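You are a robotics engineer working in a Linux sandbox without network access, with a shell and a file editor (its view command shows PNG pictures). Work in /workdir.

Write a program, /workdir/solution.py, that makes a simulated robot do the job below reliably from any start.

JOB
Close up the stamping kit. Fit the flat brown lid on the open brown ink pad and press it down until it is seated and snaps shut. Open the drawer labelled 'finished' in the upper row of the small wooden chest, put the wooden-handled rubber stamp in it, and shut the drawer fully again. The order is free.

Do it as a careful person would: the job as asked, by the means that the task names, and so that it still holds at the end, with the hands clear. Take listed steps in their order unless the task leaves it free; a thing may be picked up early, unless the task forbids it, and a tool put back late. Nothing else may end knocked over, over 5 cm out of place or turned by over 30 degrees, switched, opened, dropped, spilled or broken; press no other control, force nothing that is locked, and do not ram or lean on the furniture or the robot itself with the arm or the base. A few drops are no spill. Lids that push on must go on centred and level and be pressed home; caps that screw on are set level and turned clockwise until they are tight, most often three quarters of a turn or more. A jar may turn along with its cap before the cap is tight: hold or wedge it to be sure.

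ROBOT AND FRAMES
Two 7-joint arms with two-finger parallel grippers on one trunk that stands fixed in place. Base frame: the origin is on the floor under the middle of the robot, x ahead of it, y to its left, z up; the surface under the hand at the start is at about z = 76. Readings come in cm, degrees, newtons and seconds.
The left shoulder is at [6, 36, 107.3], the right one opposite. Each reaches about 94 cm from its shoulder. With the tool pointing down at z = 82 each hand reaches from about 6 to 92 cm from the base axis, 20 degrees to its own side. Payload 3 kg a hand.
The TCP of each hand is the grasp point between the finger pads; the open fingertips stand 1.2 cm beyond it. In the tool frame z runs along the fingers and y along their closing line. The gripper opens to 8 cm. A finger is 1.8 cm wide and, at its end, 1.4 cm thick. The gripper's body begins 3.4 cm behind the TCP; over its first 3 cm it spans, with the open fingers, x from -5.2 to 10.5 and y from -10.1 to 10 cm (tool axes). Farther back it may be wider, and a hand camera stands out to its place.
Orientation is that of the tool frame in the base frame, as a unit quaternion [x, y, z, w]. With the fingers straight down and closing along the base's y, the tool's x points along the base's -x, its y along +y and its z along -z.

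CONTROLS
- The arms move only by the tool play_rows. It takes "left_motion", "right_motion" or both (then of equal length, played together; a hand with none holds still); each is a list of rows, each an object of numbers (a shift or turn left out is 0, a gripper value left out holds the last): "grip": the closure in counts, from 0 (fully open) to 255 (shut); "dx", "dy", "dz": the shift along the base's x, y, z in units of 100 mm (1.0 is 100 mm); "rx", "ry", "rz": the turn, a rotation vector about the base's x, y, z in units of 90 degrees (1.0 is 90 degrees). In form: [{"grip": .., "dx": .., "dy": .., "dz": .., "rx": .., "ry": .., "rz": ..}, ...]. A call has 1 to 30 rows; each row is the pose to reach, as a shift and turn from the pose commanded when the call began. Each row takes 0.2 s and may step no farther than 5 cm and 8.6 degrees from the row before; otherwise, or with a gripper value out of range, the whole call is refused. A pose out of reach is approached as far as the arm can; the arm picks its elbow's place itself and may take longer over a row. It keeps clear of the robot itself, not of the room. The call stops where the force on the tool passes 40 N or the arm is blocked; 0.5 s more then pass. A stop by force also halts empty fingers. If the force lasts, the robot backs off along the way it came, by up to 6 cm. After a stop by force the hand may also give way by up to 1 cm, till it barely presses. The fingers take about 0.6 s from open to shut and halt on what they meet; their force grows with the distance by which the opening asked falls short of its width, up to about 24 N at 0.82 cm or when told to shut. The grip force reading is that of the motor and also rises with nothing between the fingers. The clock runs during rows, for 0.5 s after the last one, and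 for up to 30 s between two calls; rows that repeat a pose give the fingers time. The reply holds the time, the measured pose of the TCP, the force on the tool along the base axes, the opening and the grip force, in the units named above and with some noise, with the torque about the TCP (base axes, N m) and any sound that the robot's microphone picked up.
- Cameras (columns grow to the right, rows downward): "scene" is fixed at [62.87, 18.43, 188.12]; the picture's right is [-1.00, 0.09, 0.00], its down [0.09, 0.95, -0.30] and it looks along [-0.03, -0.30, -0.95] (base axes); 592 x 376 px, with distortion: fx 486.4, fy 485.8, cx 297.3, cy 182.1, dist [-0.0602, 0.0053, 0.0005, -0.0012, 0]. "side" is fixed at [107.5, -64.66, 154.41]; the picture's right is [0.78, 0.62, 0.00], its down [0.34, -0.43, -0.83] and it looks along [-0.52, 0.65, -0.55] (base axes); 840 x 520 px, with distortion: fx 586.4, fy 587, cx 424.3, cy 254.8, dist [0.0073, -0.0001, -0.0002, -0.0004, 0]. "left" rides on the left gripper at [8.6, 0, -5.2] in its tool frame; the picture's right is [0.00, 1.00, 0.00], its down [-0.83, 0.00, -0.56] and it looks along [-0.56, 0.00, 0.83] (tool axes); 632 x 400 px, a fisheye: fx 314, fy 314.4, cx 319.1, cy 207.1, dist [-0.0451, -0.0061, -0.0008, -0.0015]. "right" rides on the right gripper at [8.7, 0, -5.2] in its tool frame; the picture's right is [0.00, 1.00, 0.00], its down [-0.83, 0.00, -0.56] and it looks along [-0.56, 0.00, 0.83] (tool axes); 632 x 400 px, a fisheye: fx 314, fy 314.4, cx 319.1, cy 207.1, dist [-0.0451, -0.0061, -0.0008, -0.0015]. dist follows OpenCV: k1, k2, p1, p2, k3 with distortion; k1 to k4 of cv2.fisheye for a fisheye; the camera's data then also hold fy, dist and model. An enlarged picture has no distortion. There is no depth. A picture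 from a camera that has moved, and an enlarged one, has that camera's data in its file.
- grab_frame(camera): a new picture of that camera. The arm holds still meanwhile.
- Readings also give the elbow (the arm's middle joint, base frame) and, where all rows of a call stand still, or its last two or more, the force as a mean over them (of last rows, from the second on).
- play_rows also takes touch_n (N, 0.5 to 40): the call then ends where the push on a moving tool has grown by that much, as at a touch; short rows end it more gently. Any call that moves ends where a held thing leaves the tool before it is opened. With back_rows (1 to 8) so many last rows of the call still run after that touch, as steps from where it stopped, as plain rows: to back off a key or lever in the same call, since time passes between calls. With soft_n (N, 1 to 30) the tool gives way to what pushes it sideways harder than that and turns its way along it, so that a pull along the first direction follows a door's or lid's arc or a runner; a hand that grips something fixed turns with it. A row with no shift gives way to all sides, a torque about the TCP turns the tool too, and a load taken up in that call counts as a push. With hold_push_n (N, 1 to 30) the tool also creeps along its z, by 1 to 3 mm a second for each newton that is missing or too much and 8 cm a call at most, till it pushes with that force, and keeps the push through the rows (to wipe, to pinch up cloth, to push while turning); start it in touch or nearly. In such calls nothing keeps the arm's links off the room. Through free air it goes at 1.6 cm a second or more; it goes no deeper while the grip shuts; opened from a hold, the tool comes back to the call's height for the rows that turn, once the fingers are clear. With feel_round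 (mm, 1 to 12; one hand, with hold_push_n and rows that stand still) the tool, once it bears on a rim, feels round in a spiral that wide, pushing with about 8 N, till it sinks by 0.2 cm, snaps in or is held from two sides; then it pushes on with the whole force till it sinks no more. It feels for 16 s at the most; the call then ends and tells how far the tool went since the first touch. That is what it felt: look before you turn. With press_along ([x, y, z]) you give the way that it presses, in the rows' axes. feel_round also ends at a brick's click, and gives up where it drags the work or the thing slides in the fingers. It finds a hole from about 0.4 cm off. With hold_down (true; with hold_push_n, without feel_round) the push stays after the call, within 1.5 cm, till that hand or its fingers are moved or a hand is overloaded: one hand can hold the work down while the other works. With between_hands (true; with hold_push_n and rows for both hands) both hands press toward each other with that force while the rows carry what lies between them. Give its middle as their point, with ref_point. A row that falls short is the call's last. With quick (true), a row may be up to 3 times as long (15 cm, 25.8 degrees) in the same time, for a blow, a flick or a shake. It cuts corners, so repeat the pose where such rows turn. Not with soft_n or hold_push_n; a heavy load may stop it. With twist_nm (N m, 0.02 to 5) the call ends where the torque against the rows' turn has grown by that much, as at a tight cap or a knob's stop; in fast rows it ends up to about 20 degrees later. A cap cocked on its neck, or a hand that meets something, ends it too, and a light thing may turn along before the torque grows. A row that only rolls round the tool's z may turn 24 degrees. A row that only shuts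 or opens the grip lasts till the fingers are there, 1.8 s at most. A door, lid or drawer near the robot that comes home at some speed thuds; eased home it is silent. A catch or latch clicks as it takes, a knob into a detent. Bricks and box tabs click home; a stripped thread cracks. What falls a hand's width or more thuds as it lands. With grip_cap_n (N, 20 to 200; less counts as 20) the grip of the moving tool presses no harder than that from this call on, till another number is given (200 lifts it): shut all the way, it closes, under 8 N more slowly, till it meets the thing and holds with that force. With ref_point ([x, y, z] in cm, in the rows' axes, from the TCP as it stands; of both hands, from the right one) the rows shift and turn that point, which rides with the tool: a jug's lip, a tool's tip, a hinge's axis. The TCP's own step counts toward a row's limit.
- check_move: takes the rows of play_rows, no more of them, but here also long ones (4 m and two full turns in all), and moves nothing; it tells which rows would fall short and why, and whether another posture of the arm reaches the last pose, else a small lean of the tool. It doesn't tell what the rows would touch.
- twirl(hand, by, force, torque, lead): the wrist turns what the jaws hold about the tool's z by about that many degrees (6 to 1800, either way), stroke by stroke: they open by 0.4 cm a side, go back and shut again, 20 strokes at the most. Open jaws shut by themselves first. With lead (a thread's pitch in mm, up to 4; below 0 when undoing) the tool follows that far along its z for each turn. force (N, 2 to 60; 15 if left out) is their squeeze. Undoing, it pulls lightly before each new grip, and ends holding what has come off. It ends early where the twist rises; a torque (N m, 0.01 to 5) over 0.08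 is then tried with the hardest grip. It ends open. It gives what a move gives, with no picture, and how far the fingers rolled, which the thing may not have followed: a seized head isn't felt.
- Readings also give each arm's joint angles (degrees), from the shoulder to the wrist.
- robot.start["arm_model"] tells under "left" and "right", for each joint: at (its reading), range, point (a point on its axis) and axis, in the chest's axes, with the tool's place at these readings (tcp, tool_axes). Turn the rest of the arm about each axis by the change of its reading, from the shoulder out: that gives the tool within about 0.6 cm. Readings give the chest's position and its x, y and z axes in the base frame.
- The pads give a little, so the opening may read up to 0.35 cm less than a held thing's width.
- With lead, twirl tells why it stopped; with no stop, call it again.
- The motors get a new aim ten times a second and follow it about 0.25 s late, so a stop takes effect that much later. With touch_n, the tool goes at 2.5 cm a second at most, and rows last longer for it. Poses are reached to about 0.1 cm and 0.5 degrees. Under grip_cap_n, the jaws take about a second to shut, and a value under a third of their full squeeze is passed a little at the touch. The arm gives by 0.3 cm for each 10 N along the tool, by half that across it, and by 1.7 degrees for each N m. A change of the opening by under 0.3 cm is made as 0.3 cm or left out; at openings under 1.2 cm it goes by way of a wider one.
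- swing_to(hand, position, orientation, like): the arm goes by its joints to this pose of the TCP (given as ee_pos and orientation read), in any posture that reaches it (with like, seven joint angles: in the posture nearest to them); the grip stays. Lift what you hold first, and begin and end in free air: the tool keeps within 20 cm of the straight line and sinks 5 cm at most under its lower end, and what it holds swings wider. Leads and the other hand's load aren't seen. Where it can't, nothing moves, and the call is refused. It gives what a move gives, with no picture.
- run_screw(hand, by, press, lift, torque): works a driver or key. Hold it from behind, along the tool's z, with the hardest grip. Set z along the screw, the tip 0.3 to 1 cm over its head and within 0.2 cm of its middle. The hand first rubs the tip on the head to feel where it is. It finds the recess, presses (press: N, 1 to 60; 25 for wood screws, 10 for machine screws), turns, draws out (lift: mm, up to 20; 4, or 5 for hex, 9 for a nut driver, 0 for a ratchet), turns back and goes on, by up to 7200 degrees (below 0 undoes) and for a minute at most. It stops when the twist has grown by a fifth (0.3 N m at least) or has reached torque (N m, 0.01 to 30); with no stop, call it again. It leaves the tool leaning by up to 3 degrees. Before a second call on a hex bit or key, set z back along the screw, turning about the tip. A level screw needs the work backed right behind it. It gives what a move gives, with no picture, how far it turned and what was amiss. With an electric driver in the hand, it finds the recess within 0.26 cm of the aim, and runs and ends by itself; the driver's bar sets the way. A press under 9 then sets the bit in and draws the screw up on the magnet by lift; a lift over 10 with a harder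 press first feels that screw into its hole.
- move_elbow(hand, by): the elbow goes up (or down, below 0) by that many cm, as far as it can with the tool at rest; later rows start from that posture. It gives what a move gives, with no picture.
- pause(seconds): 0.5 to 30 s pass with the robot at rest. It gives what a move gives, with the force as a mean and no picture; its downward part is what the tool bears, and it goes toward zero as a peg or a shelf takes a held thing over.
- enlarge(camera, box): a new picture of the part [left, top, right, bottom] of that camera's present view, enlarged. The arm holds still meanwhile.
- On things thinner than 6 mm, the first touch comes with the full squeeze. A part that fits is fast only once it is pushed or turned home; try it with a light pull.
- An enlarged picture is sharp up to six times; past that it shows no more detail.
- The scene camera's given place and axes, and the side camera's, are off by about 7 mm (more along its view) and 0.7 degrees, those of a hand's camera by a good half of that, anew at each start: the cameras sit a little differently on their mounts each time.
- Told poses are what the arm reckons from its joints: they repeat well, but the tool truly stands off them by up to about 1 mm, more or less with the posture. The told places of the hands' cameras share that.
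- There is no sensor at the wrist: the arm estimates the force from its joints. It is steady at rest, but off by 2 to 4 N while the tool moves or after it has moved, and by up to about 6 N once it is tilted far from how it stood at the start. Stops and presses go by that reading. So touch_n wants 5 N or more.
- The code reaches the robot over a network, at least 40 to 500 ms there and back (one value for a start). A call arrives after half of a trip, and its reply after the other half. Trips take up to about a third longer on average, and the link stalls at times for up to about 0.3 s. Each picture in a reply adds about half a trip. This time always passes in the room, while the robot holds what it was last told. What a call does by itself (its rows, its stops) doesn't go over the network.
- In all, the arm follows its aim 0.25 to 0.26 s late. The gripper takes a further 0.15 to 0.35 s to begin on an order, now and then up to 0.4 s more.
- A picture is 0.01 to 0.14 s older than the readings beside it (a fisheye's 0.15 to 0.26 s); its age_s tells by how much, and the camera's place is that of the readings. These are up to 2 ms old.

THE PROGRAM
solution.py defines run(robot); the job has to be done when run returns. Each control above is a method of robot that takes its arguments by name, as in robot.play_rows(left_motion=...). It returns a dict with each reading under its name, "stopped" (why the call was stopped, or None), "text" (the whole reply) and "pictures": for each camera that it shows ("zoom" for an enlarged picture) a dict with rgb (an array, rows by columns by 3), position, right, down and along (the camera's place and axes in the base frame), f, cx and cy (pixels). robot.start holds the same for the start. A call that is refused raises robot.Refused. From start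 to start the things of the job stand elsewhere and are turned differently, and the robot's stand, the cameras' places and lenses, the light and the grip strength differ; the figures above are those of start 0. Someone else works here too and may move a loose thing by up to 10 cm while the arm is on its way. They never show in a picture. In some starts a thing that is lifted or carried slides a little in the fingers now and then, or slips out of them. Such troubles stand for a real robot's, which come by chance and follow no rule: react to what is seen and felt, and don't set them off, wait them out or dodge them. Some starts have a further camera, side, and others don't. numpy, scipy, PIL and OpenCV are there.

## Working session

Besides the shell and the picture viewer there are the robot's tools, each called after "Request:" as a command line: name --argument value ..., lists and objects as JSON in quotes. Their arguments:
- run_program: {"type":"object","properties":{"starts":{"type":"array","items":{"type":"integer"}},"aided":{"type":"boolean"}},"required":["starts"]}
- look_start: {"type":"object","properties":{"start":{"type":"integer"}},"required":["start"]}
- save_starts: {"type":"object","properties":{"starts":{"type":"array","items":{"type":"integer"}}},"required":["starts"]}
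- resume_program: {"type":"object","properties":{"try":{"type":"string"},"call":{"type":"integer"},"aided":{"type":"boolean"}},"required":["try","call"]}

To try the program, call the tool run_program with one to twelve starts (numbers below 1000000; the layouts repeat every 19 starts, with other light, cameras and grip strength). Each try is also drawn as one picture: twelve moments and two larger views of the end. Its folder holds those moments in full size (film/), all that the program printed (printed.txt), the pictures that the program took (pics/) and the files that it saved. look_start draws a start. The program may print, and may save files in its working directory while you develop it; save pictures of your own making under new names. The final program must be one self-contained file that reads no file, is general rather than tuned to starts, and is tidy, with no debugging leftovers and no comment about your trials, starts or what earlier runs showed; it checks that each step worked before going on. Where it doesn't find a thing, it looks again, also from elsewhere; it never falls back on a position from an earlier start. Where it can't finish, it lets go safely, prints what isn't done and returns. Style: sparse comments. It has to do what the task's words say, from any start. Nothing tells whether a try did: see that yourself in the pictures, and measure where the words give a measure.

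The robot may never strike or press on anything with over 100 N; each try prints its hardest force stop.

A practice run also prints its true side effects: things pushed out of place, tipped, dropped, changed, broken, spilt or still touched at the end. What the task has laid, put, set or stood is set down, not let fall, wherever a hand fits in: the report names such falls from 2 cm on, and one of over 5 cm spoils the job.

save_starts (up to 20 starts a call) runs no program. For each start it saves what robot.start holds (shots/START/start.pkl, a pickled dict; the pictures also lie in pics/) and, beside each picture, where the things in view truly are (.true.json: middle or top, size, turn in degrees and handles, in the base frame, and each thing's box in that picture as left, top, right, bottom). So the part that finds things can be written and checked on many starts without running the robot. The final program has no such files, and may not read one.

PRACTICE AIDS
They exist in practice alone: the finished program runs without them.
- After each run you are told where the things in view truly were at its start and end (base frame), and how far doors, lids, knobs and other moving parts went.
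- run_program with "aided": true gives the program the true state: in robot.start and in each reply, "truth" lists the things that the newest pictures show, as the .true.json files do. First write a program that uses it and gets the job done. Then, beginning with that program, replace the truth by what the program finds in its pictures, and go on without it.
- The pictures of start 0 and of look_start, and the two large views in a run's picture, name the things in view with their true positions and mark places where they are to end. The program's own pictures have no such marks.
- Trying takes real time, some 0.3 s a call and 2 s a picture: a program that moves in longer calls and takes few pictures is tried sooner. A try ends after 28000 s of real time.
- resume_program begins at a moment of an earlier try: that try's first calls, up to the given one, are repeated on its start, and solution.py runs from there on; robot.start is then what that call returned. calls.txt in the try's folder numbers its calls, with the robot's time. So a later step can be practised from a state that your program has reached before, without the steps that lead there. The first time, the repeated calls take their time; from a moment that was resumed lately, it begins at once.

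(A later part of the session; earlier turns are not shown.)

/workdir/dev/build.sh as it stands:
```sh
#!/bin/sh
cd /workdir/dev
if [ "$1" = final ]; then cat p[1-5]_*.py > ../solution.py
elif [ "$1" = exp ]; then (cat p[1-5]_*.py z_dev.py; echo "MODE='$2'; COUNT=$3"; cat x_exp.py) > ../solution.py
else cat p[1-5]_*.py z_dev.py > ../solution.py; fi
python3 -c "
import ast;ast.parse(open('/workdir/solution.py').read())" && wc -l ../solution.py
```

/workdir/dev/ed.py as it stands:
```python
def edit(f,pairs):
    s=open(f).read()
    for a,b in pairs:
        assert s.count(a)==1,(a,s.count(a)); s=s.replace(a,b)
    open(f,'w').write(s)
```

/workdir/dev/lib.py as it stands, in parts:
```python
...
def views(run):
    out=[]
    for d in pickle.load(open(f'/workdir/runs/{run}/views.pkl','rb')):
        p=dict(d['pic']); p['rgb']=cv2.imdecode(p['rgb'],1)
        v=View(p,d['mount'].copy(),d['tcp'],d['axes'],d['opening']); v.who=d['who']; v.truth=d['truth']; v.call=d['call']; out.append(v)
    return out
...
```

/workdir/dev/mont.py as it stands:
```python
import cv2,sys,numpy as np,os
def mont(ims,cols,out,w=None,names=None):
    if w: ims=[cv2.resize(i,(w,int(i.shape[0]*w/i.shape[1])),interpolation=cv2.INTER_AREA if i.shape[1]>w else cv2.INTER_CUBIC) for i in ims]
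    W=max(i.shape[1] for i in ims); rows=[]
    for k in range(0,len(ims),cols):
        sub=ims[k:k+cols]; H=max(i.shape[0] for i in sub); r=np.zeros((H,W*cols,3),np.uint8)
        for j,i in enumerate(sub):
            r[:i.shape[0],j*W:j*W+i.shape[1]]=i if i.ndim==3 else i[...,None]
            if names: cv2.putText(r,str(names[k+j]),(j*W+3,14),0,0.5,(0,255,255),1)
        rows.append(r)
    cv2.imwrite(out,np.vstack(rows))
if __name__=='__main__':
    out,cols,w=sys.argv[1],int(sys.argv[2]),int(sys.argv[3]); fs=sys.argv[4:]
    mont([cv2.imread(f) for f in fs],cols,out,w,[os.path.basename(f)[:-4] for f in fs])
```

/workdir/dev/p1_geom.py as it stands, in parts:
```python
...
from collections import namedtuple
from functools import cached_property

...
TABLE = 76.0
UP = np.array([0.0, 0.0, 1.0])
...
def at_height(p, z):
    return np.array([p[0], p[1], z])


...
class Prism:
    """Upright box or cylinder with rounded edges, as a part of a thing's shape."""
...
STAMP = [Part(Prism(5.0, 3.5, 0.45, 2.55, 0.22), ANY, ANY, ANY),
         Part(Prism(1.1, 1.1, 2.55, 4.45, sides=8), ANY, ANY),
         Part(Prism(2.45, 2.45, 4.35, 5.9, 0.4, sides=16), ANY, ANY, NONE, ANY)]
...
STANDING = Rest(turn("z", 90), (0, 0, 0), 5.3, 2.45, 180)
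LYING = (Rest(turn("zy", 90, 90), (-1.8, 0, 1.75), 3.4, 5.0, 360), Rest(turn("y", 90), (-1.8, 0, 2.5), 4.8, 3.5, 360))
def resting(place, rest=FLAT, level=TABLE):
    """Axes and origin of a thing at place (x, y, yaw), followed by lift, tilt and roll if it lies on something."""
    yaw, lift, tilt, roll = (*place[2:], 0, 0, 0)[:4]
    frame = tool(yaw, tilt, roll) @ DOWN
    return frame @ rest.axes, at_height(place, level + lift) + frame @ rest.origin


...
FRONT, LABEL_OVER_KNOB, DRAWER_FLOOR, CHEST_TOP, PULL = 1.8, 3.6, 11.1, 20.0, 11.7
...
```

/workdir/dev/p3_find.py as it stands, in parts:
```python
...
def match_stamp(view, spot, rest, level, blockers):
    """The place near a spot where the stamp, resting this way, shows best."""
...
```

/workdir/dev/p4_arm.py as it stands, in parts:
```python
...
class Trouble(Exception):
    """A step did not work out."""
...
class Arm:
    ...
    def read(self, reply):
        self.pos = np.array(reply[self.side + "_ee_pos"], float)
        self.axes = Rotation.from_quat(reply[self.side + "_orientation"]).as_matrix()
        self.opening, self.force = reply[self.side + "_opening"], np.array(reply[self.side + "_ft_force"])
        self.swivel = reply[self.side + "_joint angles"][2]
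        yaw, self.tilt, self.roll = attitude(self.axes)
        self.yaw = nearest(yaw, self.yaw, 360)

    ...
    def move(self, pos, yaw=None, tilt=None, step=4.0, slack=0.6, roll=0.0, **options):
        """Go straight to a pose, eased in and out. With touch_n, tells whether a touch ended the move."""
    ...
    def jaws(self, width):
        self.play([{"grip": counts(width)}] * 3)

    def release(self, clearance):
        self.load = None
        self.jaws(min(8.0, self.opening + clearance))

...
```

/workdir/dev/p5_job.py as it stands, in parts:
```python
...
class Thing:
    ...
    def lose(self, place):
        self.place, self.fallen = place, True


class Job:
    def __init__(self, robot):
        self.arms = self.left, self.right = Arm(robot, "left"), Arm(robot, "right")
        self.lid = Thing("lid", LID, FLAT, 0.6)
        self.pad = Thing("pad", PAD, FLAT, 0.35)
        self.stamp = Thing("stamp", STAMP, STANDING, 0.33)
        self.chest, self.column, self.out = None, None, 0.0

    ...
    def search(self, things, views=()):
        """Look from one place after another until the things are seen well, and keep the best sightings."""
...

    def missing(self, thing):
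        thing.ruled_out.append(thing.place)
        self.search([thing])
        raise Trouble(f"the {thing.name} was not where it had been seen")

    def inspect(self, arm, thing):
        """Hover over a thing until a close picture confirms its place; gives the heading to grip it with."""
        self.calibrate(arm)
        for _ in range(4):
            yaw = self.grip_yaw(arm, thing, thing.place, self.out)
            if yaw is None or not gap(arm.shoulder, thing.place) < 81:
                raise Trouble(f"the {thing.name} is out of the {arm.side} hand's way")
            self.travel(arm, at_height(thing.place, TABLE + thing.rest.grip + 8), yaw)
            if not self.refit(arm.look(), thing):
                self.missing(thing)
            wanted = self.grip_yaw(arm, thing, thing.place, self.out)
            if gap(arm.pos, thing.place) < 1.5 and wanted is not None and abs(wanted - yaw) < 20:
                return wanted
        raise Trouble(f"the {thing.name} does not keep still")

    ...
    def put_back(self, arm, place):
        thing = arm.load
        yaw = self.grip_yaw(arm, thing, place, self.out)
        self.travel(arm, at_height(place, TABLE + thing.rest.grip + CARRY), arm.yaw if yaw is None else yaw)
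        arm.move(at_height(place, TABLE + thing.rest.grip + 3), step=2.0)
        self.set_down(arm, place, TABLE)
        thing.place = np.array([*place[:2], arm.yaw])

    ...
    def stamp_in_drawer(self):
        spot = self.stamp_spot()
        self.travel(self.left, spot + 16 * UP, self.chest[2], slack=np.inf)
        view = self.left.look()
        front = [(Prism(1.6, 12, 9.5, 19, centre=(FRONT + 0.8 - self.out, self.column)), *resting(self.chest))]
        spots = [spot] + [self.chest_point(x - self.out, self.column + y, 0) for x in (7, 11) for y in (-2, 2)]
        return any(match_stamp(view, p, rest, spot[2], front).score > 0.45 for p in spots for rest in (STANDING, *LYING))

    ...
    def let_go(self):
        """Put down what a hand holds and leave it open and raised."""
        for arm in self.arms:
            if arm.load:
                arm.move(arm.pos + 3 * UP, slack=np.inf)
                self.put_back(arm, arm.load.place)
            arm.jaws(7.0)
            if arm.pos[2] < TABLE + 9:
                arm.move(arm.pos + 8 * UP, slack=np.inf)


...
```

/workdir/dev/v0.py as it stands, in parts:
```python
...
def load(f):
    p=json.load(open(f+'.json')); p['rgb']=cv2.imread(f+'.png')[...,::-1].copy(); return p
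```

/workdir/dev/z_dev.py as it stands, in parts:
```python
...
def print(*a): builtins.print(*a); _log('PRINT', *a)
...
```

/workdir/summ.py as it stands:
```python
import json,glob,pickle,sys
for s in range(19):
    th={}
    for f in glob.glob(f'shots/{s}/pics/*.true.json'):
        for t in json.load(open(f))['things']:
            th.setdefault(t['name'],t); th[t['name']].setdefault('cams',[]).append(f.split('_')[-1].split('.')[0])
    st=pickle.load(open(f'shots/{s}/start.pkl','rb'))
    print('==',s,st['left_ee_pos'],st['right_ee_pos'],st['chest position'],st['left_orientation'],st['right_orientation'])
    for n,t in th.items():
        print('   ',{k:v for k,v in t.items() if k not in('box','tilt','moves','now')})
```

```bash
cd /workdir/dev; cat z_dev.py x_exp.py summ.py lib.py ed.py
```

```text
# ======== DEV ONLY
import builtins, pickle, sys, time as _time, traceback
_L = open('log.txt', 'w'); _VIEWS = []; _T = {}; _n = [0]
np.set_printoptions(precision=2, suppress=True, linewidth=200)
def _log(*a): builtins.print(*a, file=_L, flush=True)
def print(*a): builtins.print(*a); _log('PRINT', *a)
def _who():
    f = sys._getframe(2); out = []
    while f and len(out) < 2:
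        if f.f_code.co_name not in ('play', 'move', 'go_over', '_play', '<genexpr>', '<listcomp>', 'w', 'run', 'look'): out.append(f.f_code.co_name)
        f = f.f_back
    return '<'.join(out)
class _R:
    def __init__(s, r): s.r = r; s.start = r.start; s.Refused = r.Refused
    def __getattr__(s, k):
        def w(**kw):
            L = getattr(s.r, k)(**kw); _n[0] += 1
            for t in L.get('truth', []): _T[t['name']] = t
            if k in ('play_rows', 'move_elbow'):
                h = kw.get('hand') or ('left' if 'left_motion' in kw else 'right')
                R = Rotation.from_quat(L[h + '_orientation']).as_matrix()
                _log(f"#{_n[0]} t{L['clock']:.0f} {_who()} {h[0]}", np.array(L[h + '_ee_pos']), 'yaw %.1f' % (heading(R[:, 1]) - 90), 'z', R[:2, 2], 'F', np.array(L[h + '_ft_force']), 'op', L[h + '_opening'], L[h + '_grip_force'],
                     'q', np.round(L[h + '_joint angles']).astype(int).tolist(), {a: b for a, b in kw.items() if 'motion' not in a} or '', (L['stopped'] or '').replace('the force on the tool changed by as much as was asked; the commanded pose now lies on the row\'s line, as far along as the tool got','TOUCH').replace('stopped in ',''), L.get('heard', ''))
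            else: _log(f"#{_n[0]} {k} {_who()} view {len(_VIEWS)}")
            return L
        return w
_init = View.__init__
def _vinit(s, picture, mount, tcp, axes, opening):
    _init(s, picture, mount, tcp, axes, opening)
    _VIEWS.append(dict(pic={**picture, 'rgb': cv2.imencode('.png', picture['rgb'])[1]}, mount=mount.copy(), tcp=tcp, axes=axes, opening=opening, who=_who(), truth=dict(_T), call=_n[0]))
View.__init__ = _vinit
def _wrap(name, show):
    g = globals()[name]
    def w(*a, **k):
        t = _time.time(); r = g(*a, **k); s = show(r, a, k)
        if s: _log('     ', name, _who(), s, '%.1fs' % (_time.time() - t))
        return r
    globals()[name] = w
_S = lambda ss: ' '.join(f'{s.score:.2f}{s.place}w{s.rest.width}' for s in ss) or 'none'
_wrap('fit', lambda r, a, k: None if len(a[3]) == 1 and r.quality < .6 else f'{r.x} q {r.quality:.2f}' + (f' mount {k["mount"]}' if 'mount' in k else ''))
_wrap('find_flats', lambda r, a, k: f"lid {_S(r['lid'])} pad {_S(r['pad'])}")
_wrap('find_fallen_lid', lambda r, a, k: _S(r))
_wrap('find_stamps', lambda r, a, k: _S(r[:4]))
_wrap('find_chest', lambda r, a, k: _S([r]))
_wrap('word_match', lambda r, a, k: f'{r:.2f}')
_wrap('match_stamp', lambda r, a, k: _S([r]) if a[3] > 80 else None)
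_run = run
def run(robot):
    try: _run(_R(robot))
    except Exception: print(traceback.format_exc()[-900:])
    finally:
        for n in ('ink pad lid', 'dye ink pad', 'rubber stamp'): _log('TRUE', n, {k: v for k, v in _T.get(n, {}).items() if k in ('centre', 'yaw', 'tilt', 'foot_top_z')})
        pickle.dump(_VIEWS, open('views.pkl', 'wb'))

# ======== EXPERIMENT
def _truth(n):
    t=_T.get(n,{}); return np.array([*t.get('centre',[0,0,0]),t.get('yaw',0),t.get('tilt',0)])
def _run(robot):
    rng=np.random.default_rng(int(abs(robot.start['left_ee_pos'][0])*100))
    job=Job(robot); job.read_chest(); arm=job.left
    if MODE=='lid':
        job.inspect(arm,job.pad); thing=job.lid; name='ink pad lid'
    else:
        thing=job.stamp; name='rubber stamp'
        if not arm.reaches(thing.place): job.bring_near(job.right,thing)
    job.pick(arm,thing)
    for k in range(COUNT):
        if MODE=='lid':
            job.line_up(arm)
            p=at_height(job.pad.place,TABLE+rng.choice([6,9,12]))+np.r_[rng.uniform(-4,4,2)*rng.choice([.3,1]),0]; yaw=arm.yaw+rng.uniform(-40,40)*rng.choice([.2,1])
            job.travel(arm,p,yaw,slack=np.inf)
        else:
            p=job.chest_point(-21+rng.uniform(-3,3),job.column-12+rng.uniform(-5,8),rng.choice([10,12,16]))
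            job.travel(arm,p,rng.uniform(-70,20),slack=np.inf); arm.move(arm.pos,tilt=rng.uniform(-25,25))
        arm.load=None; thing.lose(np.array([*arm.pos[:2],arm.yaw])); arm.jaws(8)
        msgs=[]
        for n in range(5):
            try:
                job.arm_for(thing,arm); first=len(_VIEWS); job.pick(arm,thing); break
            except Trouble as e: msgs.append(str(e)[4:40]); job.let_go()
        else: _log('EXP',k,'FAILED',_truth(name),msgs,'view',len(_VIEWS)); return
        _log('EXP',k,'h%.0f'%(p[2]-TABLE),'true',_truth(name),'est',thing.place,thing.rest.width,'op',arm.opening,msgs,'view',first)
    if MODE=='lid':
        _log('EXP snap',job.press_on(arm,job.line_up(arm)))
    else:
        job.put_back(arm,job.chest_point(-25,job.column-17,0)*[1,1,0]); job.stow_stamp(); job.shut_drawer(); _log('EXP stowed',thing.rest.width)
import sys,re,glob
for d in sorted(sum([glob.glob(f'/workdir/runs/{a}') for a in sys.argv[1:]],[])):
    try: L=open(d+'/log.txt').read().splitlines()
    except FileNotFoundError: continue
    def q(tag): return [l.split(' q ')[1][:4] for l in L if l.strip().startswith('fit '+tag) and ' q ' in l]
    cal=q('calibrate'); 
    st=[re.search(r'(\d\.\d\d)\[|none',l).group(0)[:4] for l in L if 'find_stamps' in l]
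    ind=max([l.split()[2][:4] for l in L if 'match_stamp' in l] or ['-'])
    push=[re.search(r"hold_push_n': (\d+)",l).group(1)+('!' if 'snap' in l else '') for l in L if 'hold_push_n' in l]
    ref=[l.split(' q ')[1][:4] for l in L if l.strip().startswith('fit refit<line_up')]
    md=[]
    fin=[re.search(r'([\d.]+) ?\] q (....)',l).groups() for l in L if l.strip().startswith('fit close_pad') or l.strip().startswith('fit pad_closed')]
    print(d.split('/')[-1],'cal',min(cal or ['-']),'word',[l.split()[2] for l in L if 'word_match' in l][:2],'stamp',st[:7],'in',ind,'held',q('line_up'),'pad',ref,'push',push,'snap' if any('snap' in l for l in L) else 'NOSNAP',fin)
    for l in L:
        if l.startswith('PRINT'): print('     ',l[6:200])
import sys,pickle,glob,json,os; sys.path.insert(0,'/workdir/dev')
from mont import mont
for _f in sorted(glob.glob('/workdir/dev/p[1-3]_*.py')): exec(compile(open(_f).read(),_f,'exec'))
np.set_printoptions(precision=2,suppress=True,linewidth=170)
S=[1,2,8,11,12,15,18,22]
def data(s):
    D=pickle.load(open(f'/workdir/runs/004_start{s}/data.pkl','rb')); M={'left':np.zeros(6),'right':np.zeros(6)}
    for d in D: d['v']=View(d['pic'],M[d['hand']],np.array(d['pos']),Rotation.from_quat(d['quat']).as_matrix(),8.)
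    return D,M
def true3(d,n): t=d['truth'][n]; return np.array([*t['centre'][:2],t['yaw']])
def overlay(v,shape,axes,origin,size=220,sp=.3,blockers=(),margin=12):
    _,uv,n,look=v.edge_samples(shape,axes,origin,sp,blockers)
    if not len(uv): return np.zeros((size,size,3),np.uint8)
    c=(uv.min(0)+uv.max(0))/2; half=(uv.max(0)-uv.min(0)).max()/2+margin; k=size/2/half
    im=cv2.warpAffine(v.rgb[...,::-1],np.array([[k,0,size/2-k*c[0]],[0,k,size/2-k*c[1]]]),(size,size),flags=cv2.INTER_CUBIC)
    im=np.clip(im*(200/np.percentile(im,98)),0,255).astype(np.uint8)
    for p in (uv-c)*k+size/2: cv2.circle(im,(int(p[0]*8),int(p[1]*8)),5,(0,255,0),-1,cv2.LINE_AA,3)
    return im
def loadpic(f):
    p=json.load(open(f+'.json')); p['rgb']=cv2.imread(f+'.png')[...,::-1].copy(); return p
def views(run):
    out=[]
    for d in pickle.load(open(f'/workdir/runs/{run}/views.pkl','rb')):
        p=dict(d['pic']); p['rgb']=cv2.imdecode(p['rgb'],1)
        v=View(p,d['mount'].copy(),d['tcp'],d['axes'],d['opening']); v.who=d['who']; v.truth=d['truth']; v.call=d['call']; out.append(v)
    return out
def marks(v,shape,axes,origin,blockers=(),im=None,k=2):
    if im is None:
        im=cv2.resize(v.rgb[...,::-1],None,fx=k,fy=k,interpolation=cv2.INTER_CUBIC); im=np.clip(im*(220/np.percentile(im,98)),0,255).astype(np.uint8)
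    _,uv,n,look=v.edge_samples(shape,axes,origin,.25,blockers); o,st=v.find_edges(uv,n,look,2)
    for p,a,b in zip((uv+.5)*k-.5,o,st): cv2.circle(im,(int(p[0]*8),int(p[1]*8)),8,(0,255,0) if abs(a)<1.2 and b>.02 else (0,0,255) if b>.02 else (255,100,0),-1,cv2.LINE_AA,3)
    return im
def in_hand(x, view):
    frame = view.axes @ DOWN
    return frame @ turn("YZ", x[4], x[3]), view.tcp + frame @ x[:3]
def edit(f,pairs):
    s=open(f).read()
    for a,b in pairs:
        assert s.count(a)==1,(a,s.count(a)); s=s.replace(a,b)
    open(f,'w').write(s)
```

```bash
cd /workdir/dev; ls ../runs | tr '\n' ' '; cat > t27.py <<'E'
from lib import *
import re
for d in sorted(glob.glob('/workdir/runs/009_*')+glob.glob('/workdir/runs/008_*')):
    run=d.split('/')[-1]
    if not os.path.exists(d+'/views.pkl'): continue
    V=views(run); L=open(d+'/log.txt').read().splitlines()
    ch=[l for l in L if l.strip().startswith('fit read_chest')]
    if not ch: continue
    chest=np.array(re.search(r'\[(.*?)\]',ch[0]).group(1).split(),float)
    axes,origin=resting(chest); col=-12.8; out=11.6
    P=lambda x,y,z: origin+axes@(x,y,z)
    for i,v in enumerate(V):
        if 'stamp_in_drawer' in v.who:
            spot=P(7.2-out,col,DRAWER_FLOOR)
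            front=[(Prism(1.6,12,9.5,19,centre=(FRONT+.8-out,col)),axes,origin)]
            spots=[spot]+[P(x-out,col+y,0) for x in (7,11) for y in (-2,2)]
            sc=[max(match_stamp(v,p,rest,spot[2],front).score for p in spots) for rest in (STANDING,*LYING)]
            print(run,i,np.array(sc),np.array(v.truth.get('rubber stamp',{}).get('centre',[])),flush=True)
E
time python3 t27.py
```

```text
002_start0 003_start0 004_start1 004_start11 004_start12 004_start15 004_start18 004_start2 004_start22 004_start8 005_start17 005_start3 005_start5 006_start0 006_start1 007_start2 007_start3 007_start4 007_start5 007_start6 007_start7 008_start10 008_start11 008_start12 008_start13 008_start14 008_start15 008_start16 008_start17 008_start18 008_start8 008_start9 009_start100 009_start101 009_start102 009_start103 009_start104 009_start105 009_start106 009_start107 009_start108 009_start109 009_start110 009_start13 010_start0 010_start12 010_start5 010_start9 011_start1 011_start13 011_start15 011_start5 011_start9 008_start10 16 [0.61 0.52 0.42] [72.4 13.6 90.1]
008_start11 21 [0.61 0.47 0.45] [67.6  8.9 90.1]
008_start12 25 [0.62 0.47 0.49] [72.6  3.8 90.1]
008_start13 16 [0.67 0.36 0.29] [72.3  8.8 90.1]
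008_start14 14 [0.63 0.38 0.36] [72.2  3.6 90.1]
008_start15 14 [0.59 0.43 0.34] [67.4  3.7 90.1]
008_start16 26 [0.58 0.46 0.38] [72.3  8.7 90.1]
008_start17 25 [0.63 0.46 0.33] [72.5  3.8 90.1]
008_start18 22 [0.58 0.44 0.34] [77.5  3.6 90.1]
008_start8 14 [0.67 0.46 0.47] [72.4  3.6 90.1]
008_start9 14 [0.44 0.48 0.4 ] [72.4 13.7 90.1]
009_start100 14 [0.6  0.41 0.38] [67.5  8.9 90.1]
009_start101 14 [0.54 0.45 0.32] [72.3 13.6 90.1]
009_start102 14 [0.49 0.53 0.36] [77.2  3.7 90.1]
009_start103 14 [0.6  0.43 0.4 ] [72.5  3.7 90.1]
009_start104 14 [0.67 0.43 0.4 ] [72.5 13.4 90.1]
009_start105 14 [0.63 0.44 0.34] [72.5 13.7 90.1]
009_start106 16 [0.64 0.43 0.35] [67.2  8.6 90.1]
009_start107 25 [0.68 0.41 0.38] [72.6  3.7 90.1]
009_start108 14 [0.66 0.38 0.4 ] [72.4  8.6 90.1]
009_start109 14 [0.63 0.4  0.4 ] [72.5  3.5 90.1]
009_start110 14 [0.25 0.19 0.2 ] [50.5  4.2 78. ]
009_start13 14 [0.69 0.45 0.45] [72.7  8.8 90.1]
real	1m2.526s
user	1m2.261s
sys	0m1.576s
```

```bash
cd /workdir/dev; python3 - <<'E'
from ed import edit
edit('p5_job.py',[
("spot[2], front).score > 0.45 for","spot[2], front).score > 0.39 for"),
('Thing("stamp", STAMP, STANDING, 0.33)','Thing("stamp", STAMP, STANDING, 0.37)'),
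("""    def missing(self, thing):
        thing.ruled_out.append(thing.place)
        self.search([thing])
        raise Trouble(f"the {thing.name} was not where it had been seen")
""","""    def missing(self, thing, why="was not where it had been seen"):
        thing.ruled_out.append(thing.place)
        self.search([thing])
        raise Trouble(f"the {thing.name} {why}")
"""),
("""                raise Trouble(f"the {thing.name} is out of the {arm.side} hand's way")
""","""                self.missing(thing, f"was out of the {arm.side} hand's way")
"""),
("""            if arm.load:
                arm.move(arm.pos + 3 * UP, slack=np.inf)
                self.put_back(arm, arm.load.place)
            arm.jaws(7.0)
""","""            with suppress(Trouble):
                if arm.load:
                    arm.move(arm.pos + 3 * UP, slack=np.inf)
                    self.put_back(arm, arm.load.place)
            if arm.load:
                arm.move(at_height(arm.pos, TABLE), step=0.5, slack=np.inf, touch_n=8)
                arm.load.lose(np.array([*arm.pos[:2], arm.yaw]))
                arm.release(1.2)
            arm.jaws(7.0)
"""),
])
edit('p1_geom.py',[("from functools import cached_property","from contextlib import suppress\nfrom functools import cached_property")])
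E
./build.sh
```

```text
1140 ../solution.py
```

Request:
run_program --starts '[0,16,101,110,12,14,111,112,113,114]' --aided true

```text
start 0: the program ran to its end; ended at 290 s after 139 calls; force stops 0; side effects: none; picture: runs/012_start0/film.png
truly, at the start (base frame, cm): dye ink pad middle [50.0, -25.1, 76.6], turned 4.0 degrees; finished drawer middle [90.1, 3.7, 89.1], slid to 0.0 (shut 0.0, open 12.0); rubber stamp middle [50.4, -34.9, 78.9], turned 161.0 degrees
truly, at the end (base frame, cm): dye ink pad middle [50.0, -25.5, 76.6], turned 3.0 degrees; finished drawer middle [90.2, 3.6, 89.1], slid to 0.07 (shut 0.0, open 12.0); rubber stamp middle [89.3, 3.5, 90.1], turned 91.0 degrees
truly, parts that move: finished drawer slides from 0 (shut) to 120 (open) mm: 0 at the start, 0 to 117 on the way, 0.7 at the end; magnets drawer slides from 0 (shut) to 120 (open) mm: 0 at the start, 0 to 0 on the way, 0 at the end; circles drawer slides from 0 (shut) to 120 (open) mm: 0 at the start, 0 to 0 on the way, 0 at the end; domes drawer slides from 0 (shut) to 120 (open) mm: 0 at the start, 0 to 0 on the way, 0 at the end; rings drawer slides from 0 (shut) to 120 (open) mm: 0 at the start, 0 to 0.2 on the way, 0.2 at the end; caps drawer slides from 0 (shut) to 120 (open) mm: 0 at the start, 0 to 0.1 on the way, 0.1 at the end
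putting the stamp in the drawer: the stamp is no longer between the fingers

start 16: the program ran to its end; ended at 267 s after 126 calls; force stops 0; side effects: none; picture: runs/012_start16/film.png
truly, at the start (base frame, cm): dye ink pad middle [45.7, -23.7, 76.6], turned -177.0 degrees; finished drawer middle [85.1, 8.7, 89.1], slid to 0.0 (shut 0.0, open 12.0); rubber stamp middle [60.1, -36.7, 78.9], turned 75.0 degrees
truly, at the end (base frame, cm): dye ink pad middle [45.7, -23.7, 76.6], turned -177.0 degrees; finished drawer middle [85.2, 8.7, 89.1], slid to -0.0 (shut 0.0, open 12.0); rubber stamp middle [89.0, 6.7, 90.1], turned 96.0 degrees
truly, parts that move: finished drawer slides from 0 (shut) to 120 (open) mm: 0 at the start, 0 to 116.8 on the way, -0 at the end; circles drawer slides from 0 (shut) to 120 (open) mm: 0 at the start, 0 to 0 on the way, 0 at the end; magnets drawer slides from 0 (shut) to 120 (open) mm: 0 at the start, 0 to 0.3 on the way, 0.3 at the end; domes drawer slides from 0 (shut) to 120 (open) mm: 0 at the start, 0 to 0 on the way, 0 at the end; rings drawer slides from 0 (shut) to 120 (open) mm: 0 at the start, 0 to 0.1 on the way, 0.1 at the end; caps drawer slides from 0 (shut) to 120 (open) mm: 0 at the start, 0 to 0 on the way, 0 at the end; punch lever turns from 0 (shut) to 14 (open) degrees: -0 at the start, -0 to -0 on the way, -0 at the end; lighter safety switch slides from 0 (shut) to 5 (open) mm: 0 at the start, 0 to 0 on the way, 0 at the end
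putting the stamp in the drawer: the stamp slipped out of the fingers

start 101: the program ran to its end; ended at 313 s after 151 calls; force stops 0; side effects: none; picture: runs/012_start101/film.png
truly, at the start (base frame, cm): dye ink pad middle [46.7, 12.2, 76.6], turned -163.0 degrees; finished drawer middle [85.1, 13.7, 89.1], slid to 0.0 (shut 0.0, open 12.0); rubber stamp middle [48.1, -18.4, 78.9], turned 135.0 degrees
truly, at the end (base frame, cm): dye ink pad middle [46.8, 12.1, 76.6], turned -163.0 degrees; finished drawer middle [85.2, 13.6, 89.1], slid to 0.08 (shut 0.0, open 12.0); rubber stamp middle [84.2, 13.5, 90.1], turned -90.0 degrees
truly, parts that move: finished drawer slides from 0 (shut) to 120 (open) mm: 0 at the start, 0 to 117.3 on the way, 0.8 at the end; circles drawer slides from 0 (shut) to 120 (open) mm: 0 at the start, 0 to 0 on the way, 0 at the end; magnets drawer slides from 0 (shut) to 120 (open) mm: 0 at the start, 0 to 0 on the way, 0 at the end; domes drawer slides from 0 (shut) to 120 (open) mm: 0 at the start, 0 to 0 on the way, 0 at the end; rings drawer slides from 0 (shut) to 120 (open) mm: 0 at the start, 0 to 0.1 on the way, 0.1 at the end; caps drawer slides from 0 (shut) to 120 (open) mm: 0 at the start, 0 to 0.1 on the way, 0.1 at the end
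putting the stamp in the drawer: the stamp slipped out of the fingers
closing the ink pad: the lid slipped out of the fingers

start 110: the program ran to its end; ended at 217 s after 98 calls; force stops 0; side effects: none; picture: runs/012_start110/film.png
truly, at the start (base frame, cm): dye ink pad middle [47.1, -8.1, 76.6], turned 26.0 degrees; finished drawer middle [80.1, 3.7, 89.1], slid to 0.0 (shut 0.0, open 12.0); rubber stamp middle [46.9, -21.1, 78.9], turned -87.0 degrees
truly, at the end (base frame, cm): dye ink pad middle [47.1, -8.1, 76.6], turned 26.0 degrees; finished drawer middle [80.3, 3.5, 89.1], slid to 0.0 (shut 0.0, open 12.0); rubber stamp middle [79.4, 3.4, 90.1], turned -85.0 degrees
truly, parts that move: finished drawer slides from 0 (shut) to 120 (open) mm: 0 at the start, 0 to 117.2 on the way, 0 at the end; circles drawer slides from 0 (shut) to 120 (open) mm: 0 at the start, 0 to 0.2 on the way, 0.2 at the end; rings drawer slides from 0 (shut) to 120 (open) mm: 0 at the start, 0 to 0.3 on the way, 0.3 at the end; magnets drawer slides from 0 (shut) to 120 (open) mm: 0 at the start, 0 to 0.1 on the way, 0 at the end; domes drawer slides from 0 (shut) to 120 (open) mm: 0 at the start, 0 to 0 on the way, 0 at the end; caps drawer slides from 0 (shut) to 120 (open) mm: 0 at the start, 0 to 0.1 on the way, 0.1 at the end

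start 12: the program ran to its end; ended at 345 s after 148 calls; force stops 0; side effects: none; picture: runs/012_start12/film.png
truly, at the start (base frame, cm): dye ink pad middle [54.8, -8.1, 76.6], turned -79.0 degrees; finished drawer middle [85.1, 3.7, 89.1], slid to 0.0 (shut 0.0, open 12.0); rubber stamp middle [56.5, -38.0, 78.9], turned 39.0 degrees
truly, at the end (base frame, cm): dye ink pad middle [55.2, -9.6, 76.6], turned -73.0 degrees; finished drawer middle [85.1, 3.8, 89.1], slid to -0.0 (shut 0.0, open 12.0); rubber stamp middle [85.8, 3.9, 89.6], turned -1.0 degrees
truly, parts that move: finished drawer slides from 0 (shut) to 120 (open) mm: 0 at the start, 0 to 116.2 on the way, -0 at the end; circles drawer slides from 0 (shut) to 120 (open) mm: 0 at the start, 0 to 0 on the way, 0 at the end; rings drawer slides from 0 (shut) to 120 (open) mm: 0 at the start, 0 to 0 on the way, 0 at the end; magnets drawer slides from 0 (shut) to 120 (open) mm: 0 at the start, 0 to 0.1 on the way, 0.1 at the end; domes drawer slides from 0 (shut) to 120 (open) mm: 0 at the start, 0 to 0 on the way, 0 at the end; caps drawer slides from 0 (shut) to 120 (open) mm: 0 at the start, 0 to 0 on the way, 0 at the end; punch lever turns from 0 (shut) to 14 (open) degrees: -0 at the start, -0 to -0 on the way, -0 at the end
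putting the stamp in the drawer: the stamp slipped out of the fingers

start 14: the program ran to its end; ended at 234 s after 100 calls; force stops 0; side effects: none; picture: runs/012_start14/film.png
truly, at the start (base frame, cm): dye ink pad middle [41.2, -20.8, 76.6], turned -115.0 degrees; finished drawer middle [85.1, 3.7, 89.1], slid to 0.0 (shut 0.0, open 12.0); rubber stamp middle [50.6, -25.4, 78.9], turned 141.0 degrees
truly, at the end (base frame, cm): dye ink pad middle [41.3, -20.8, 76.6], turned -115.0 degrees; finished drawer middle [85.2, 3.6, 89.1], slid to -0.0 (shut 0.0, open 12.0); rubber stamp middle [84.0, 3.5, 90.1], turned -99.0 degrees
truly, parts that move: finished drawer slides from 0 (shut) to 120 (open) mm: 0 at the start, 0 to 117.4 on the way, -0 at the end; circles drawer slides from 0 (shut) to 120 (open) mm: 0 at the start, 0 to 0 on the way, 0 at the end; rings drawer slides from 0 (shut) to 120 (open) mm: 0 at the start, 0 to 0.2 on the way, 0.2 at the end; magnets drawer slides from 0 (shut) to 120 (open) mm: 0 at the start, 0 to 0 on the way, 0 at the end; domes drawer slides from 0 (shut) to 120 (open) mm: 0 at the start, 0 to 0 on the way, 0 at the end; caps drawer slides from 0 (shut) to 120 (open) mm: 0 at the start, 0 to 0.1 on the way, 0 at the end

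start 111: the program ran to its end; ended at 353 s after 167 calls; force stops 0; side effects: none; picture: runs/012_start111/film.png
truly, at the start (base frame, cm): dye ink pad middle [45.7, -23.7, 76.6], turned -177.0 degrees; finished drawer middle [85.1, 8.7, 89.1], slid to 0.0 (shut 0.0, open 12.0); rubber stamp middle [60.1, -36.7, 78.9], turned 75.0 degrees
truly, at the end (base frame, cm): dye ink pad middle [45.7, -23.7, 76.6], turned -177.0 degrees; finished drawer middle [85.2, 8.7, 89.1], slid to -0.0 (shut 0.0, open 12.0); rubber stamp middle [84.3, 8.8, 90.1], turned 87.0 degrees
truly, parts that move: finished drawer slides from 0 (shut) to 120 (open) mm: 0 at the start, 0 to 117.6 on the way, -0 at the end; circles drawer slides from 0 (shut) to 120 (open) mm: 0 at the start, 0 to 0 on the way, 0 at the end; magnets drawer slides from 0 (shut) to 120 (open) mm: 0 at the start, 0 to 0.1 on the way, 0.1 at the end; domes drawer slides from 0 (shut) to 120 (open) mm: 0 at the start, 0 to 0 on the way, 0 at the end; rings drawer slides from 0 (shut) to 120 (open) mm: 0 at the start, 0 to 0 on the way, 0 at the end; caps drawer slides from 0 (shut) to 120 (open) mm: 0 at the start, 0 to 0 on the way, 0 at the end; punch lever turns from 0 (shut) to 14 (open) degrees: -0 at the start, -0 to -0 on the way, -0 at the end; lighter safety switch slides from 0 (shut) to 5 (open) mm: 0 at the start, 0 to 0 on the way, 0 at the end
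putting the stamp in the drawer: the stamp slipped out of the fingers
putting the stamp in the drawer: the stamp slipped out of the fingers

start 112: the program ran to its end; ended at 270 s after 129 calls; force stops 0; side effects: none; picture: runs/012_start112/film.png
truly, at the start (base frame, cm): dye ink pad middle [50.5, -6.4, 76.6], turned -54.0 degrees; finished drawer middle [85.1, 3.7, 89.1], slid to 0.0 (shut 0.0, open 12.0); rubber stamp middle [49.6, -32.6, 78.9], turned -89.0 degrees; finished drawer tray top [86.4, 3.7, 87.1], turned -90.0 degrees
truly, at the end (base frame, cm): dye ink pad middle [50.5, -6.5, 76.6], turned -54.0 degrees; finished drawer middle [85.1, 3.7, 89.1], slid to 0.0 (shut 0.0, open 12.0); rubber stamp middle [84.2, 3.8, 90.1], turned -90.0 degrees; finished drawer tray top [86.3, 3.7, 87.1], turned -90.0 degrees
truly, parts that move: finished drawer slides from 0 (shut) to 120 (open) mm: 0 at the start, 0 to 118.6 on the way, 0 at the end; circles drawer slides from 0 (shut) to 120 (open) mm: 0 at the start, 0 to 0 on the way, 0 at the end; rings drawer slides from 0 (shut) to 120 (open) mm: 0 at the start, 0 to 0.1 on the way, 0 at the end; magnets drawer slides from 0 (shut) to 120 (open) mm: 0 at the start, 0 to 0.2 on the way, 0.2 at the end; domes drawer slides from 0 (shut) to 120 (open) mm: 0 at the start, 0 to 0 on the way, 0 at the end; caps drawer slides from 0 (shut) to 120 (open) mm: 0 at the start, 0 to 0 on the way, 0 at the end

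start 113: the program ran to its end; ended at 343 s after 144 calls; force stops 0; side effects: none; picture: runs/012_start113/film.png
truly, at the start (base frame, cm): dye ink pad middle [56.1, 7.7, 76.6], turned -110.0 degrees; finished drawer middle [90.1, 3.7, 89.1], slid to 0.0 (shut 0.0, open 12.0); rubber stamp middle [50.3, -36.9, 78.9], turned -145.0 degrees
truly, at the end (base frame, cm): dye ink pad middle [56.0, 7.7, 76.6], turned -110.0 degrees; finished drawer middle [90.0, 3.8, 89.1], slid to 0.01 (shut 0.0, open 12.0); rubber stamp middle [89.1, 3.8, 90.1], turned -90.0 degrees
truly, parts that move: finished drawer slides from 0 (shut) to 120 (open) mm: 0 at the start, 0 to 115.7 on the way, 0.1 at the end; magnets drawer slides from 0 (shut) to 120 (open) mm: 0 at the start, 0 to 0.1 on the way, 0.1 at the end; circles drawer slides from 0 (shut) to 120 (open) mm: 0 at the start, 0 to 0.2 on the way, 0.2 at the end; domes drawer slides from 0 (shut) to 120 (open) mm: 0 at the start, 0 to 0 on the way, 0 at the end; rings drawer slides from 0 (shut) to 120 (open) mm: 0 at the start, 0 to 0.2 on the way, 0.2 at the end; caps drawer slides from 0 (shut) to 120 (open) mm: 0 at the start, 0 to 0 on the way, 0 at the end; punch lever turns from 0 (shut) to 14 (open) degrees: -0 at the start, -0 to -0 on the way, -0 at the end
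putting the stamp in the drawer: the stamp is no longer between the fingers

start 114: the program ran to its end; ended at 467 s after 197 calls; force stops 0; side effects: none; picture: runs/012_start114/film.png
truly, at the start (base frame, cm): dye ink pad middle [50.0, -25.1, 76.6], turned 4.0 degrees; finished drawer middle [90.1, 3.7, 89.1], slid to 0.0 (shut 0.0, open 12.0); rubber stamp middle [50.4, -34.9, 78.9], turned 161.0 degrees
truly, at the end (base frame, cm): dye ink pad middle [50.0, -25.1, 76.6], turned 4.0 degrees; finished drawer middle [90.2, 3.7, 89.1], slid to 0.02 (shut 0.0, open 12.0); rubber stamp middle [89.2, 3.8, 90.1], turned 96.0 degrees
truly, parts that move: finished drawer slides from 0 (shut) to 120 (open) mm: 0 at the start, 0 to 116.1 on the way, 0.2 at the end; magnets drawer slides from 0 (shut) to 120 (open) mm: 0 at the start, 0 to 0.1 on the way, 0.1 at the end; circles drawer slides from 0 (shut) to 120 (open) mm: 0 at the start, 0 to 0 on the way, 0 at the end; domes drawer slides from 0 (shut) to 120 (open) mm: 0 at the start, 0 to 0 on the way, 0 at the end; rings drawer slides from 0 (shut) to 120 (open) mm: 0 at the start, 0 to 0 on the way, 0 at the end; caps drawer slides from 0 (shut) to 120 (open) mm: 0 at the start, 0 to 0 on the way, 0 at the end
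putting the stamp in the drawer: the stamp slipped out of the fingers
putting the stamp in the drawer: the stamp slipped out of the fingers
putting the stamp in the drawer: the stamp was out of the left hand's way
```

```bash
cd /workdir/runs; for s in 16 101 12 111 114; do echo "== $s"; grep -B4 'PRINT.*stamp slipped' 012_start$s/log.txt | cut -c1-190; done
```

```text
== 16
#41 t78 pick<bring_near r [ 60.13 -36.68  81.37] yaw -15.1 z [-0. -0.] F [-0.4  1.  -0.8] op 5.0 0.1 q [9, 25, -9, 128, 8, 27, 9] {'touch_n': 7}  
#42 t79 jaws<pick r [ 60.13 -36.68  81.37] yaw -15.1 z [-0. -0.] F [-0.7  1.2 -0.2] op 2.24 35.5 q [9, 25, -9, 128, 8, 27, 9]   
#43 t81 pick<bring_near r [ 60.23 -36.63  86.25] yaw -15.1 z [-0. -0.] F [-0.2 -1.3 -0.5] op 2.24 34.4 q [10, 18, -10, 129, 6, 33, 10]   
#44 t85 travel<put_back r [51.43  0.51 86.32] yaw 0.0 z [0. 0.] F [ 0.1  1.  -0.1] op 0.0 25.9 q [36, 23, 3, 120, -2, 36, 40]  row 16 (right hand): the held thing left the tool; the commande
PRINT putting the stamp in the drawer: the stamp slipped out of the fingers
== 101
#45 t99 pick<stow_stamp l [ 48.15 -18.51  81.29] yaw -135.3 z [-0. -0.] F [ 0.6 -0.8  1.1] op 4.99 0.0 q [33, 47, 22, 92, -22, 46, -70] {'touch_n': 7}  
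#46 t101 jaws<pick l [ 48.16 -18.51  81.3 ] yaw -135.3 z [-0. -0.] F [ 0.6 -0.5  1.2] op 2.23 30.7 q [33, 47, 22, 92, -22, 46, -70]   
#47 t103 pick<stow_stamp l [ 48.09 -18.45  86.34] yaw -135.0 z [0. 0.] F [ 1.3 -1.   0.1] op 2.23 30.5 q [32, 41, 24, 93, -21, 50, -70]   
#48 t108 travel<stow_stamp l [57.05 -6.75 86.31] yaw -16.9 z [ 0.   -0.01] F [ 0.5  0.1 -0.5] op 0.0 21.7 q [38, 35, 2, 100, -1, 44, 24]  row 20 (left hand): the held thing left the tool; th
PRINT putting the stamp in the drawer: the stamp slipped out of the fingers
== 12
#76 t175 jaws<pick l [48.98  3.45 81.33] yaw -5.0 z [-0.  0.] F [ 1.4 -0.2  1.1] op 2.26 20.6 q [72, 30, -33, 128, 31, 31, 10]   
#77 t177 pick<stow_stamp l [48.87  3.45 86.29] yaw -5.2 z [-0.  0.] F [1.7 0.5 1.4] op 2.26 20.4 q [76, 23, -38, 129, 24, 36, 15]   
#78 t179 travel<stow_stamp l [51.42  3.51 86.29] yaw -0.1 z [ 0. -0.] F [ 1.4 -1.9 -0.5] op 2.26 21.4 q [74, 26, -38, 125, 26, 37, 18]   
#79 t181 travel<stow_stamp l [51.45  3.52 99.68] yaw 0.0 z [0. 0.] F [2.8 0.6 0.9] op 0.0 15.1 q [82, 10, -48, 122, 9, 52, 29]  row 6 (left hand): the held thing left the tool; the commanded
PRINT putting the stamp in the drawer: the stamp slipped out of the fingers
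== 111
#43 t81 pick<bring_near r [ 60.14 -36.67  81.35] yaw -15.2 z [-0.  0.] F [ 0.7 -1.2  0.3] op 5.0 0.1 q [8, 25, -8, 128, 8, 27, 9] {'touch_n': 7}  
#44 t83 jaws<pick r [ 60.14 -36.68  81.36] yaw -14.8 z [-0.  0.] F [ 0.3 -1.  -0.2] op 2.23 33.7 q [8, 25, -8, 128, 8, 27, 8]   
#45 t85 pick<bring_near r [ 60.11 -36.76  86.24] yaw -14.8 z [ 0.   -0.01] F [ 0.2 -1.6 -1.4] op 2.23 33.9 q [10, 18, -10, 129, 5, 33, 10]   
#46 t86 travel<put_back r [ 57.53 -25.84  86.3 ] yaw -10.6 z [ 0.01 -0.  ] F [-0.9 -1.  -0.4] op 0.0 26.6 q [18, 16, -6, 133, 3, 31, 20]  row 5 (right hand): the held thing left the tool; th
PRINT putting the stamp in the drawer: the stamp slipped out of the fingers
--
#96 t204 pick<stow_stamp l [51.45  0.67 83.78] yaw -1.1 z [-0.  0.] F [ 0.2 -0.3  0.4] op 5.0 0.0 q [79, 34, -41, 120, 36, 39, 13]   
#97 t207 pick<stow_stamp l [51.39  0.7  81.29] yaw -1.3 z [0.01 0.  ] F [-0.2  0.7 -0.4] op 5.0 0.1 q [77, 37, -38, 119, 38, 36, 12] {'touch_n': 7}  
#98 t209 jaws<pick l [51.39  0.7  81.3 ] yaw -1.3 z [0.01 0.  ] F [-0.6  0.7 -0.4] op 2.23 33.7 q [77, 37, -38, 119, 38, 36, 12]   
#99 t210 pick<stow_stamp l [51.41  0.71 86.3 ] yaw -0.7 z [-0.  0.] F [ 0.6 -0.1 -0.5] op 0.0 23.9 q [82, 31, -44, 120, 34, 41, 15]  row 7 (left hand): the held thing left the tool; the comm
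PRINT putting the stamp in the drawer: the stamp slipped out of the fingers
== 114
#76 t172 pick<stow_stamp l [56.59 -3.99 81.33] yaw 4.2 z [0. 0.] F [ 1.1 -0.8  0.9] op 5.02 0.2 q [52, 38, -15, 105, 15, 38, 33] {'touch_n': 7}  
#77 t174 jaws<pick l [56.58 -3.99 81.34] yaw 4.6 z [0. 0.] F [ 0.2 -0.5  1.1] op 2.24 26.1 q [52, 38, -15, 105, 15, 38, 34]   
#78 t176 pick<stow_stamp l [56.66 -3.89 86.24] yaw 4.6 z [0. 0.] F [ 0.9 -0.5  1.3] op 2.24 25.8 q [54, 33, -18, 106, 14, 43, 34]   
#79 t178 travel<stow_stamp l [ 56.64  -3.89 100.38] yaw 4.6 z [0. 0.] F [0.4 0.9 1.4] op 0.0 19.0 q [56, 21, -20, 101, 8, 59, 38]  row 6 (left hand): the held thing left the tool; the comman
PRINT putting the stamp in the drawer: the stamp slipped out of the fingers
--
#93 t214 pick<stow_stamp l [56.59 -3.53 81.29] yaw 37.8 z [0. 0.] F [-0.5 -1.1  0.3] op 4.98 0.1 q [57, 39, -20, 105, 20, 39, 63] {'touch_n': 7}  
#94 t216 jaws<pick l [56.59 -3.54 81.31] yaw 37.8 z [0. 0.] F [-0.2 -1.3  1.2] op 2.24 26.0 q [57, 39, -20, 105, 20, 39, 63]   
#95 t218 pick<stow_stamp l [56.57 -3.57 86.34] yaw 37.7 z [0. 0.] F [2.2 0.1 0.4] op 2.24 25.5 q [58, 34, -21, 106, 17, 44, 65]   
#96 t220 travel<stow_stamp l [ 56.56  -3.54 103.76] yaw 37.7 z [ 0. -0.] F [ 1.1 -0.6  0.7] op 1.25 0.0 q [62, 20, -26, 100, 10, 63, 70]  row 9 (left hand): the held thing left the tool; the
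PRINT putting the stamp in the drawer: the stamp slipped out of the fingers
```

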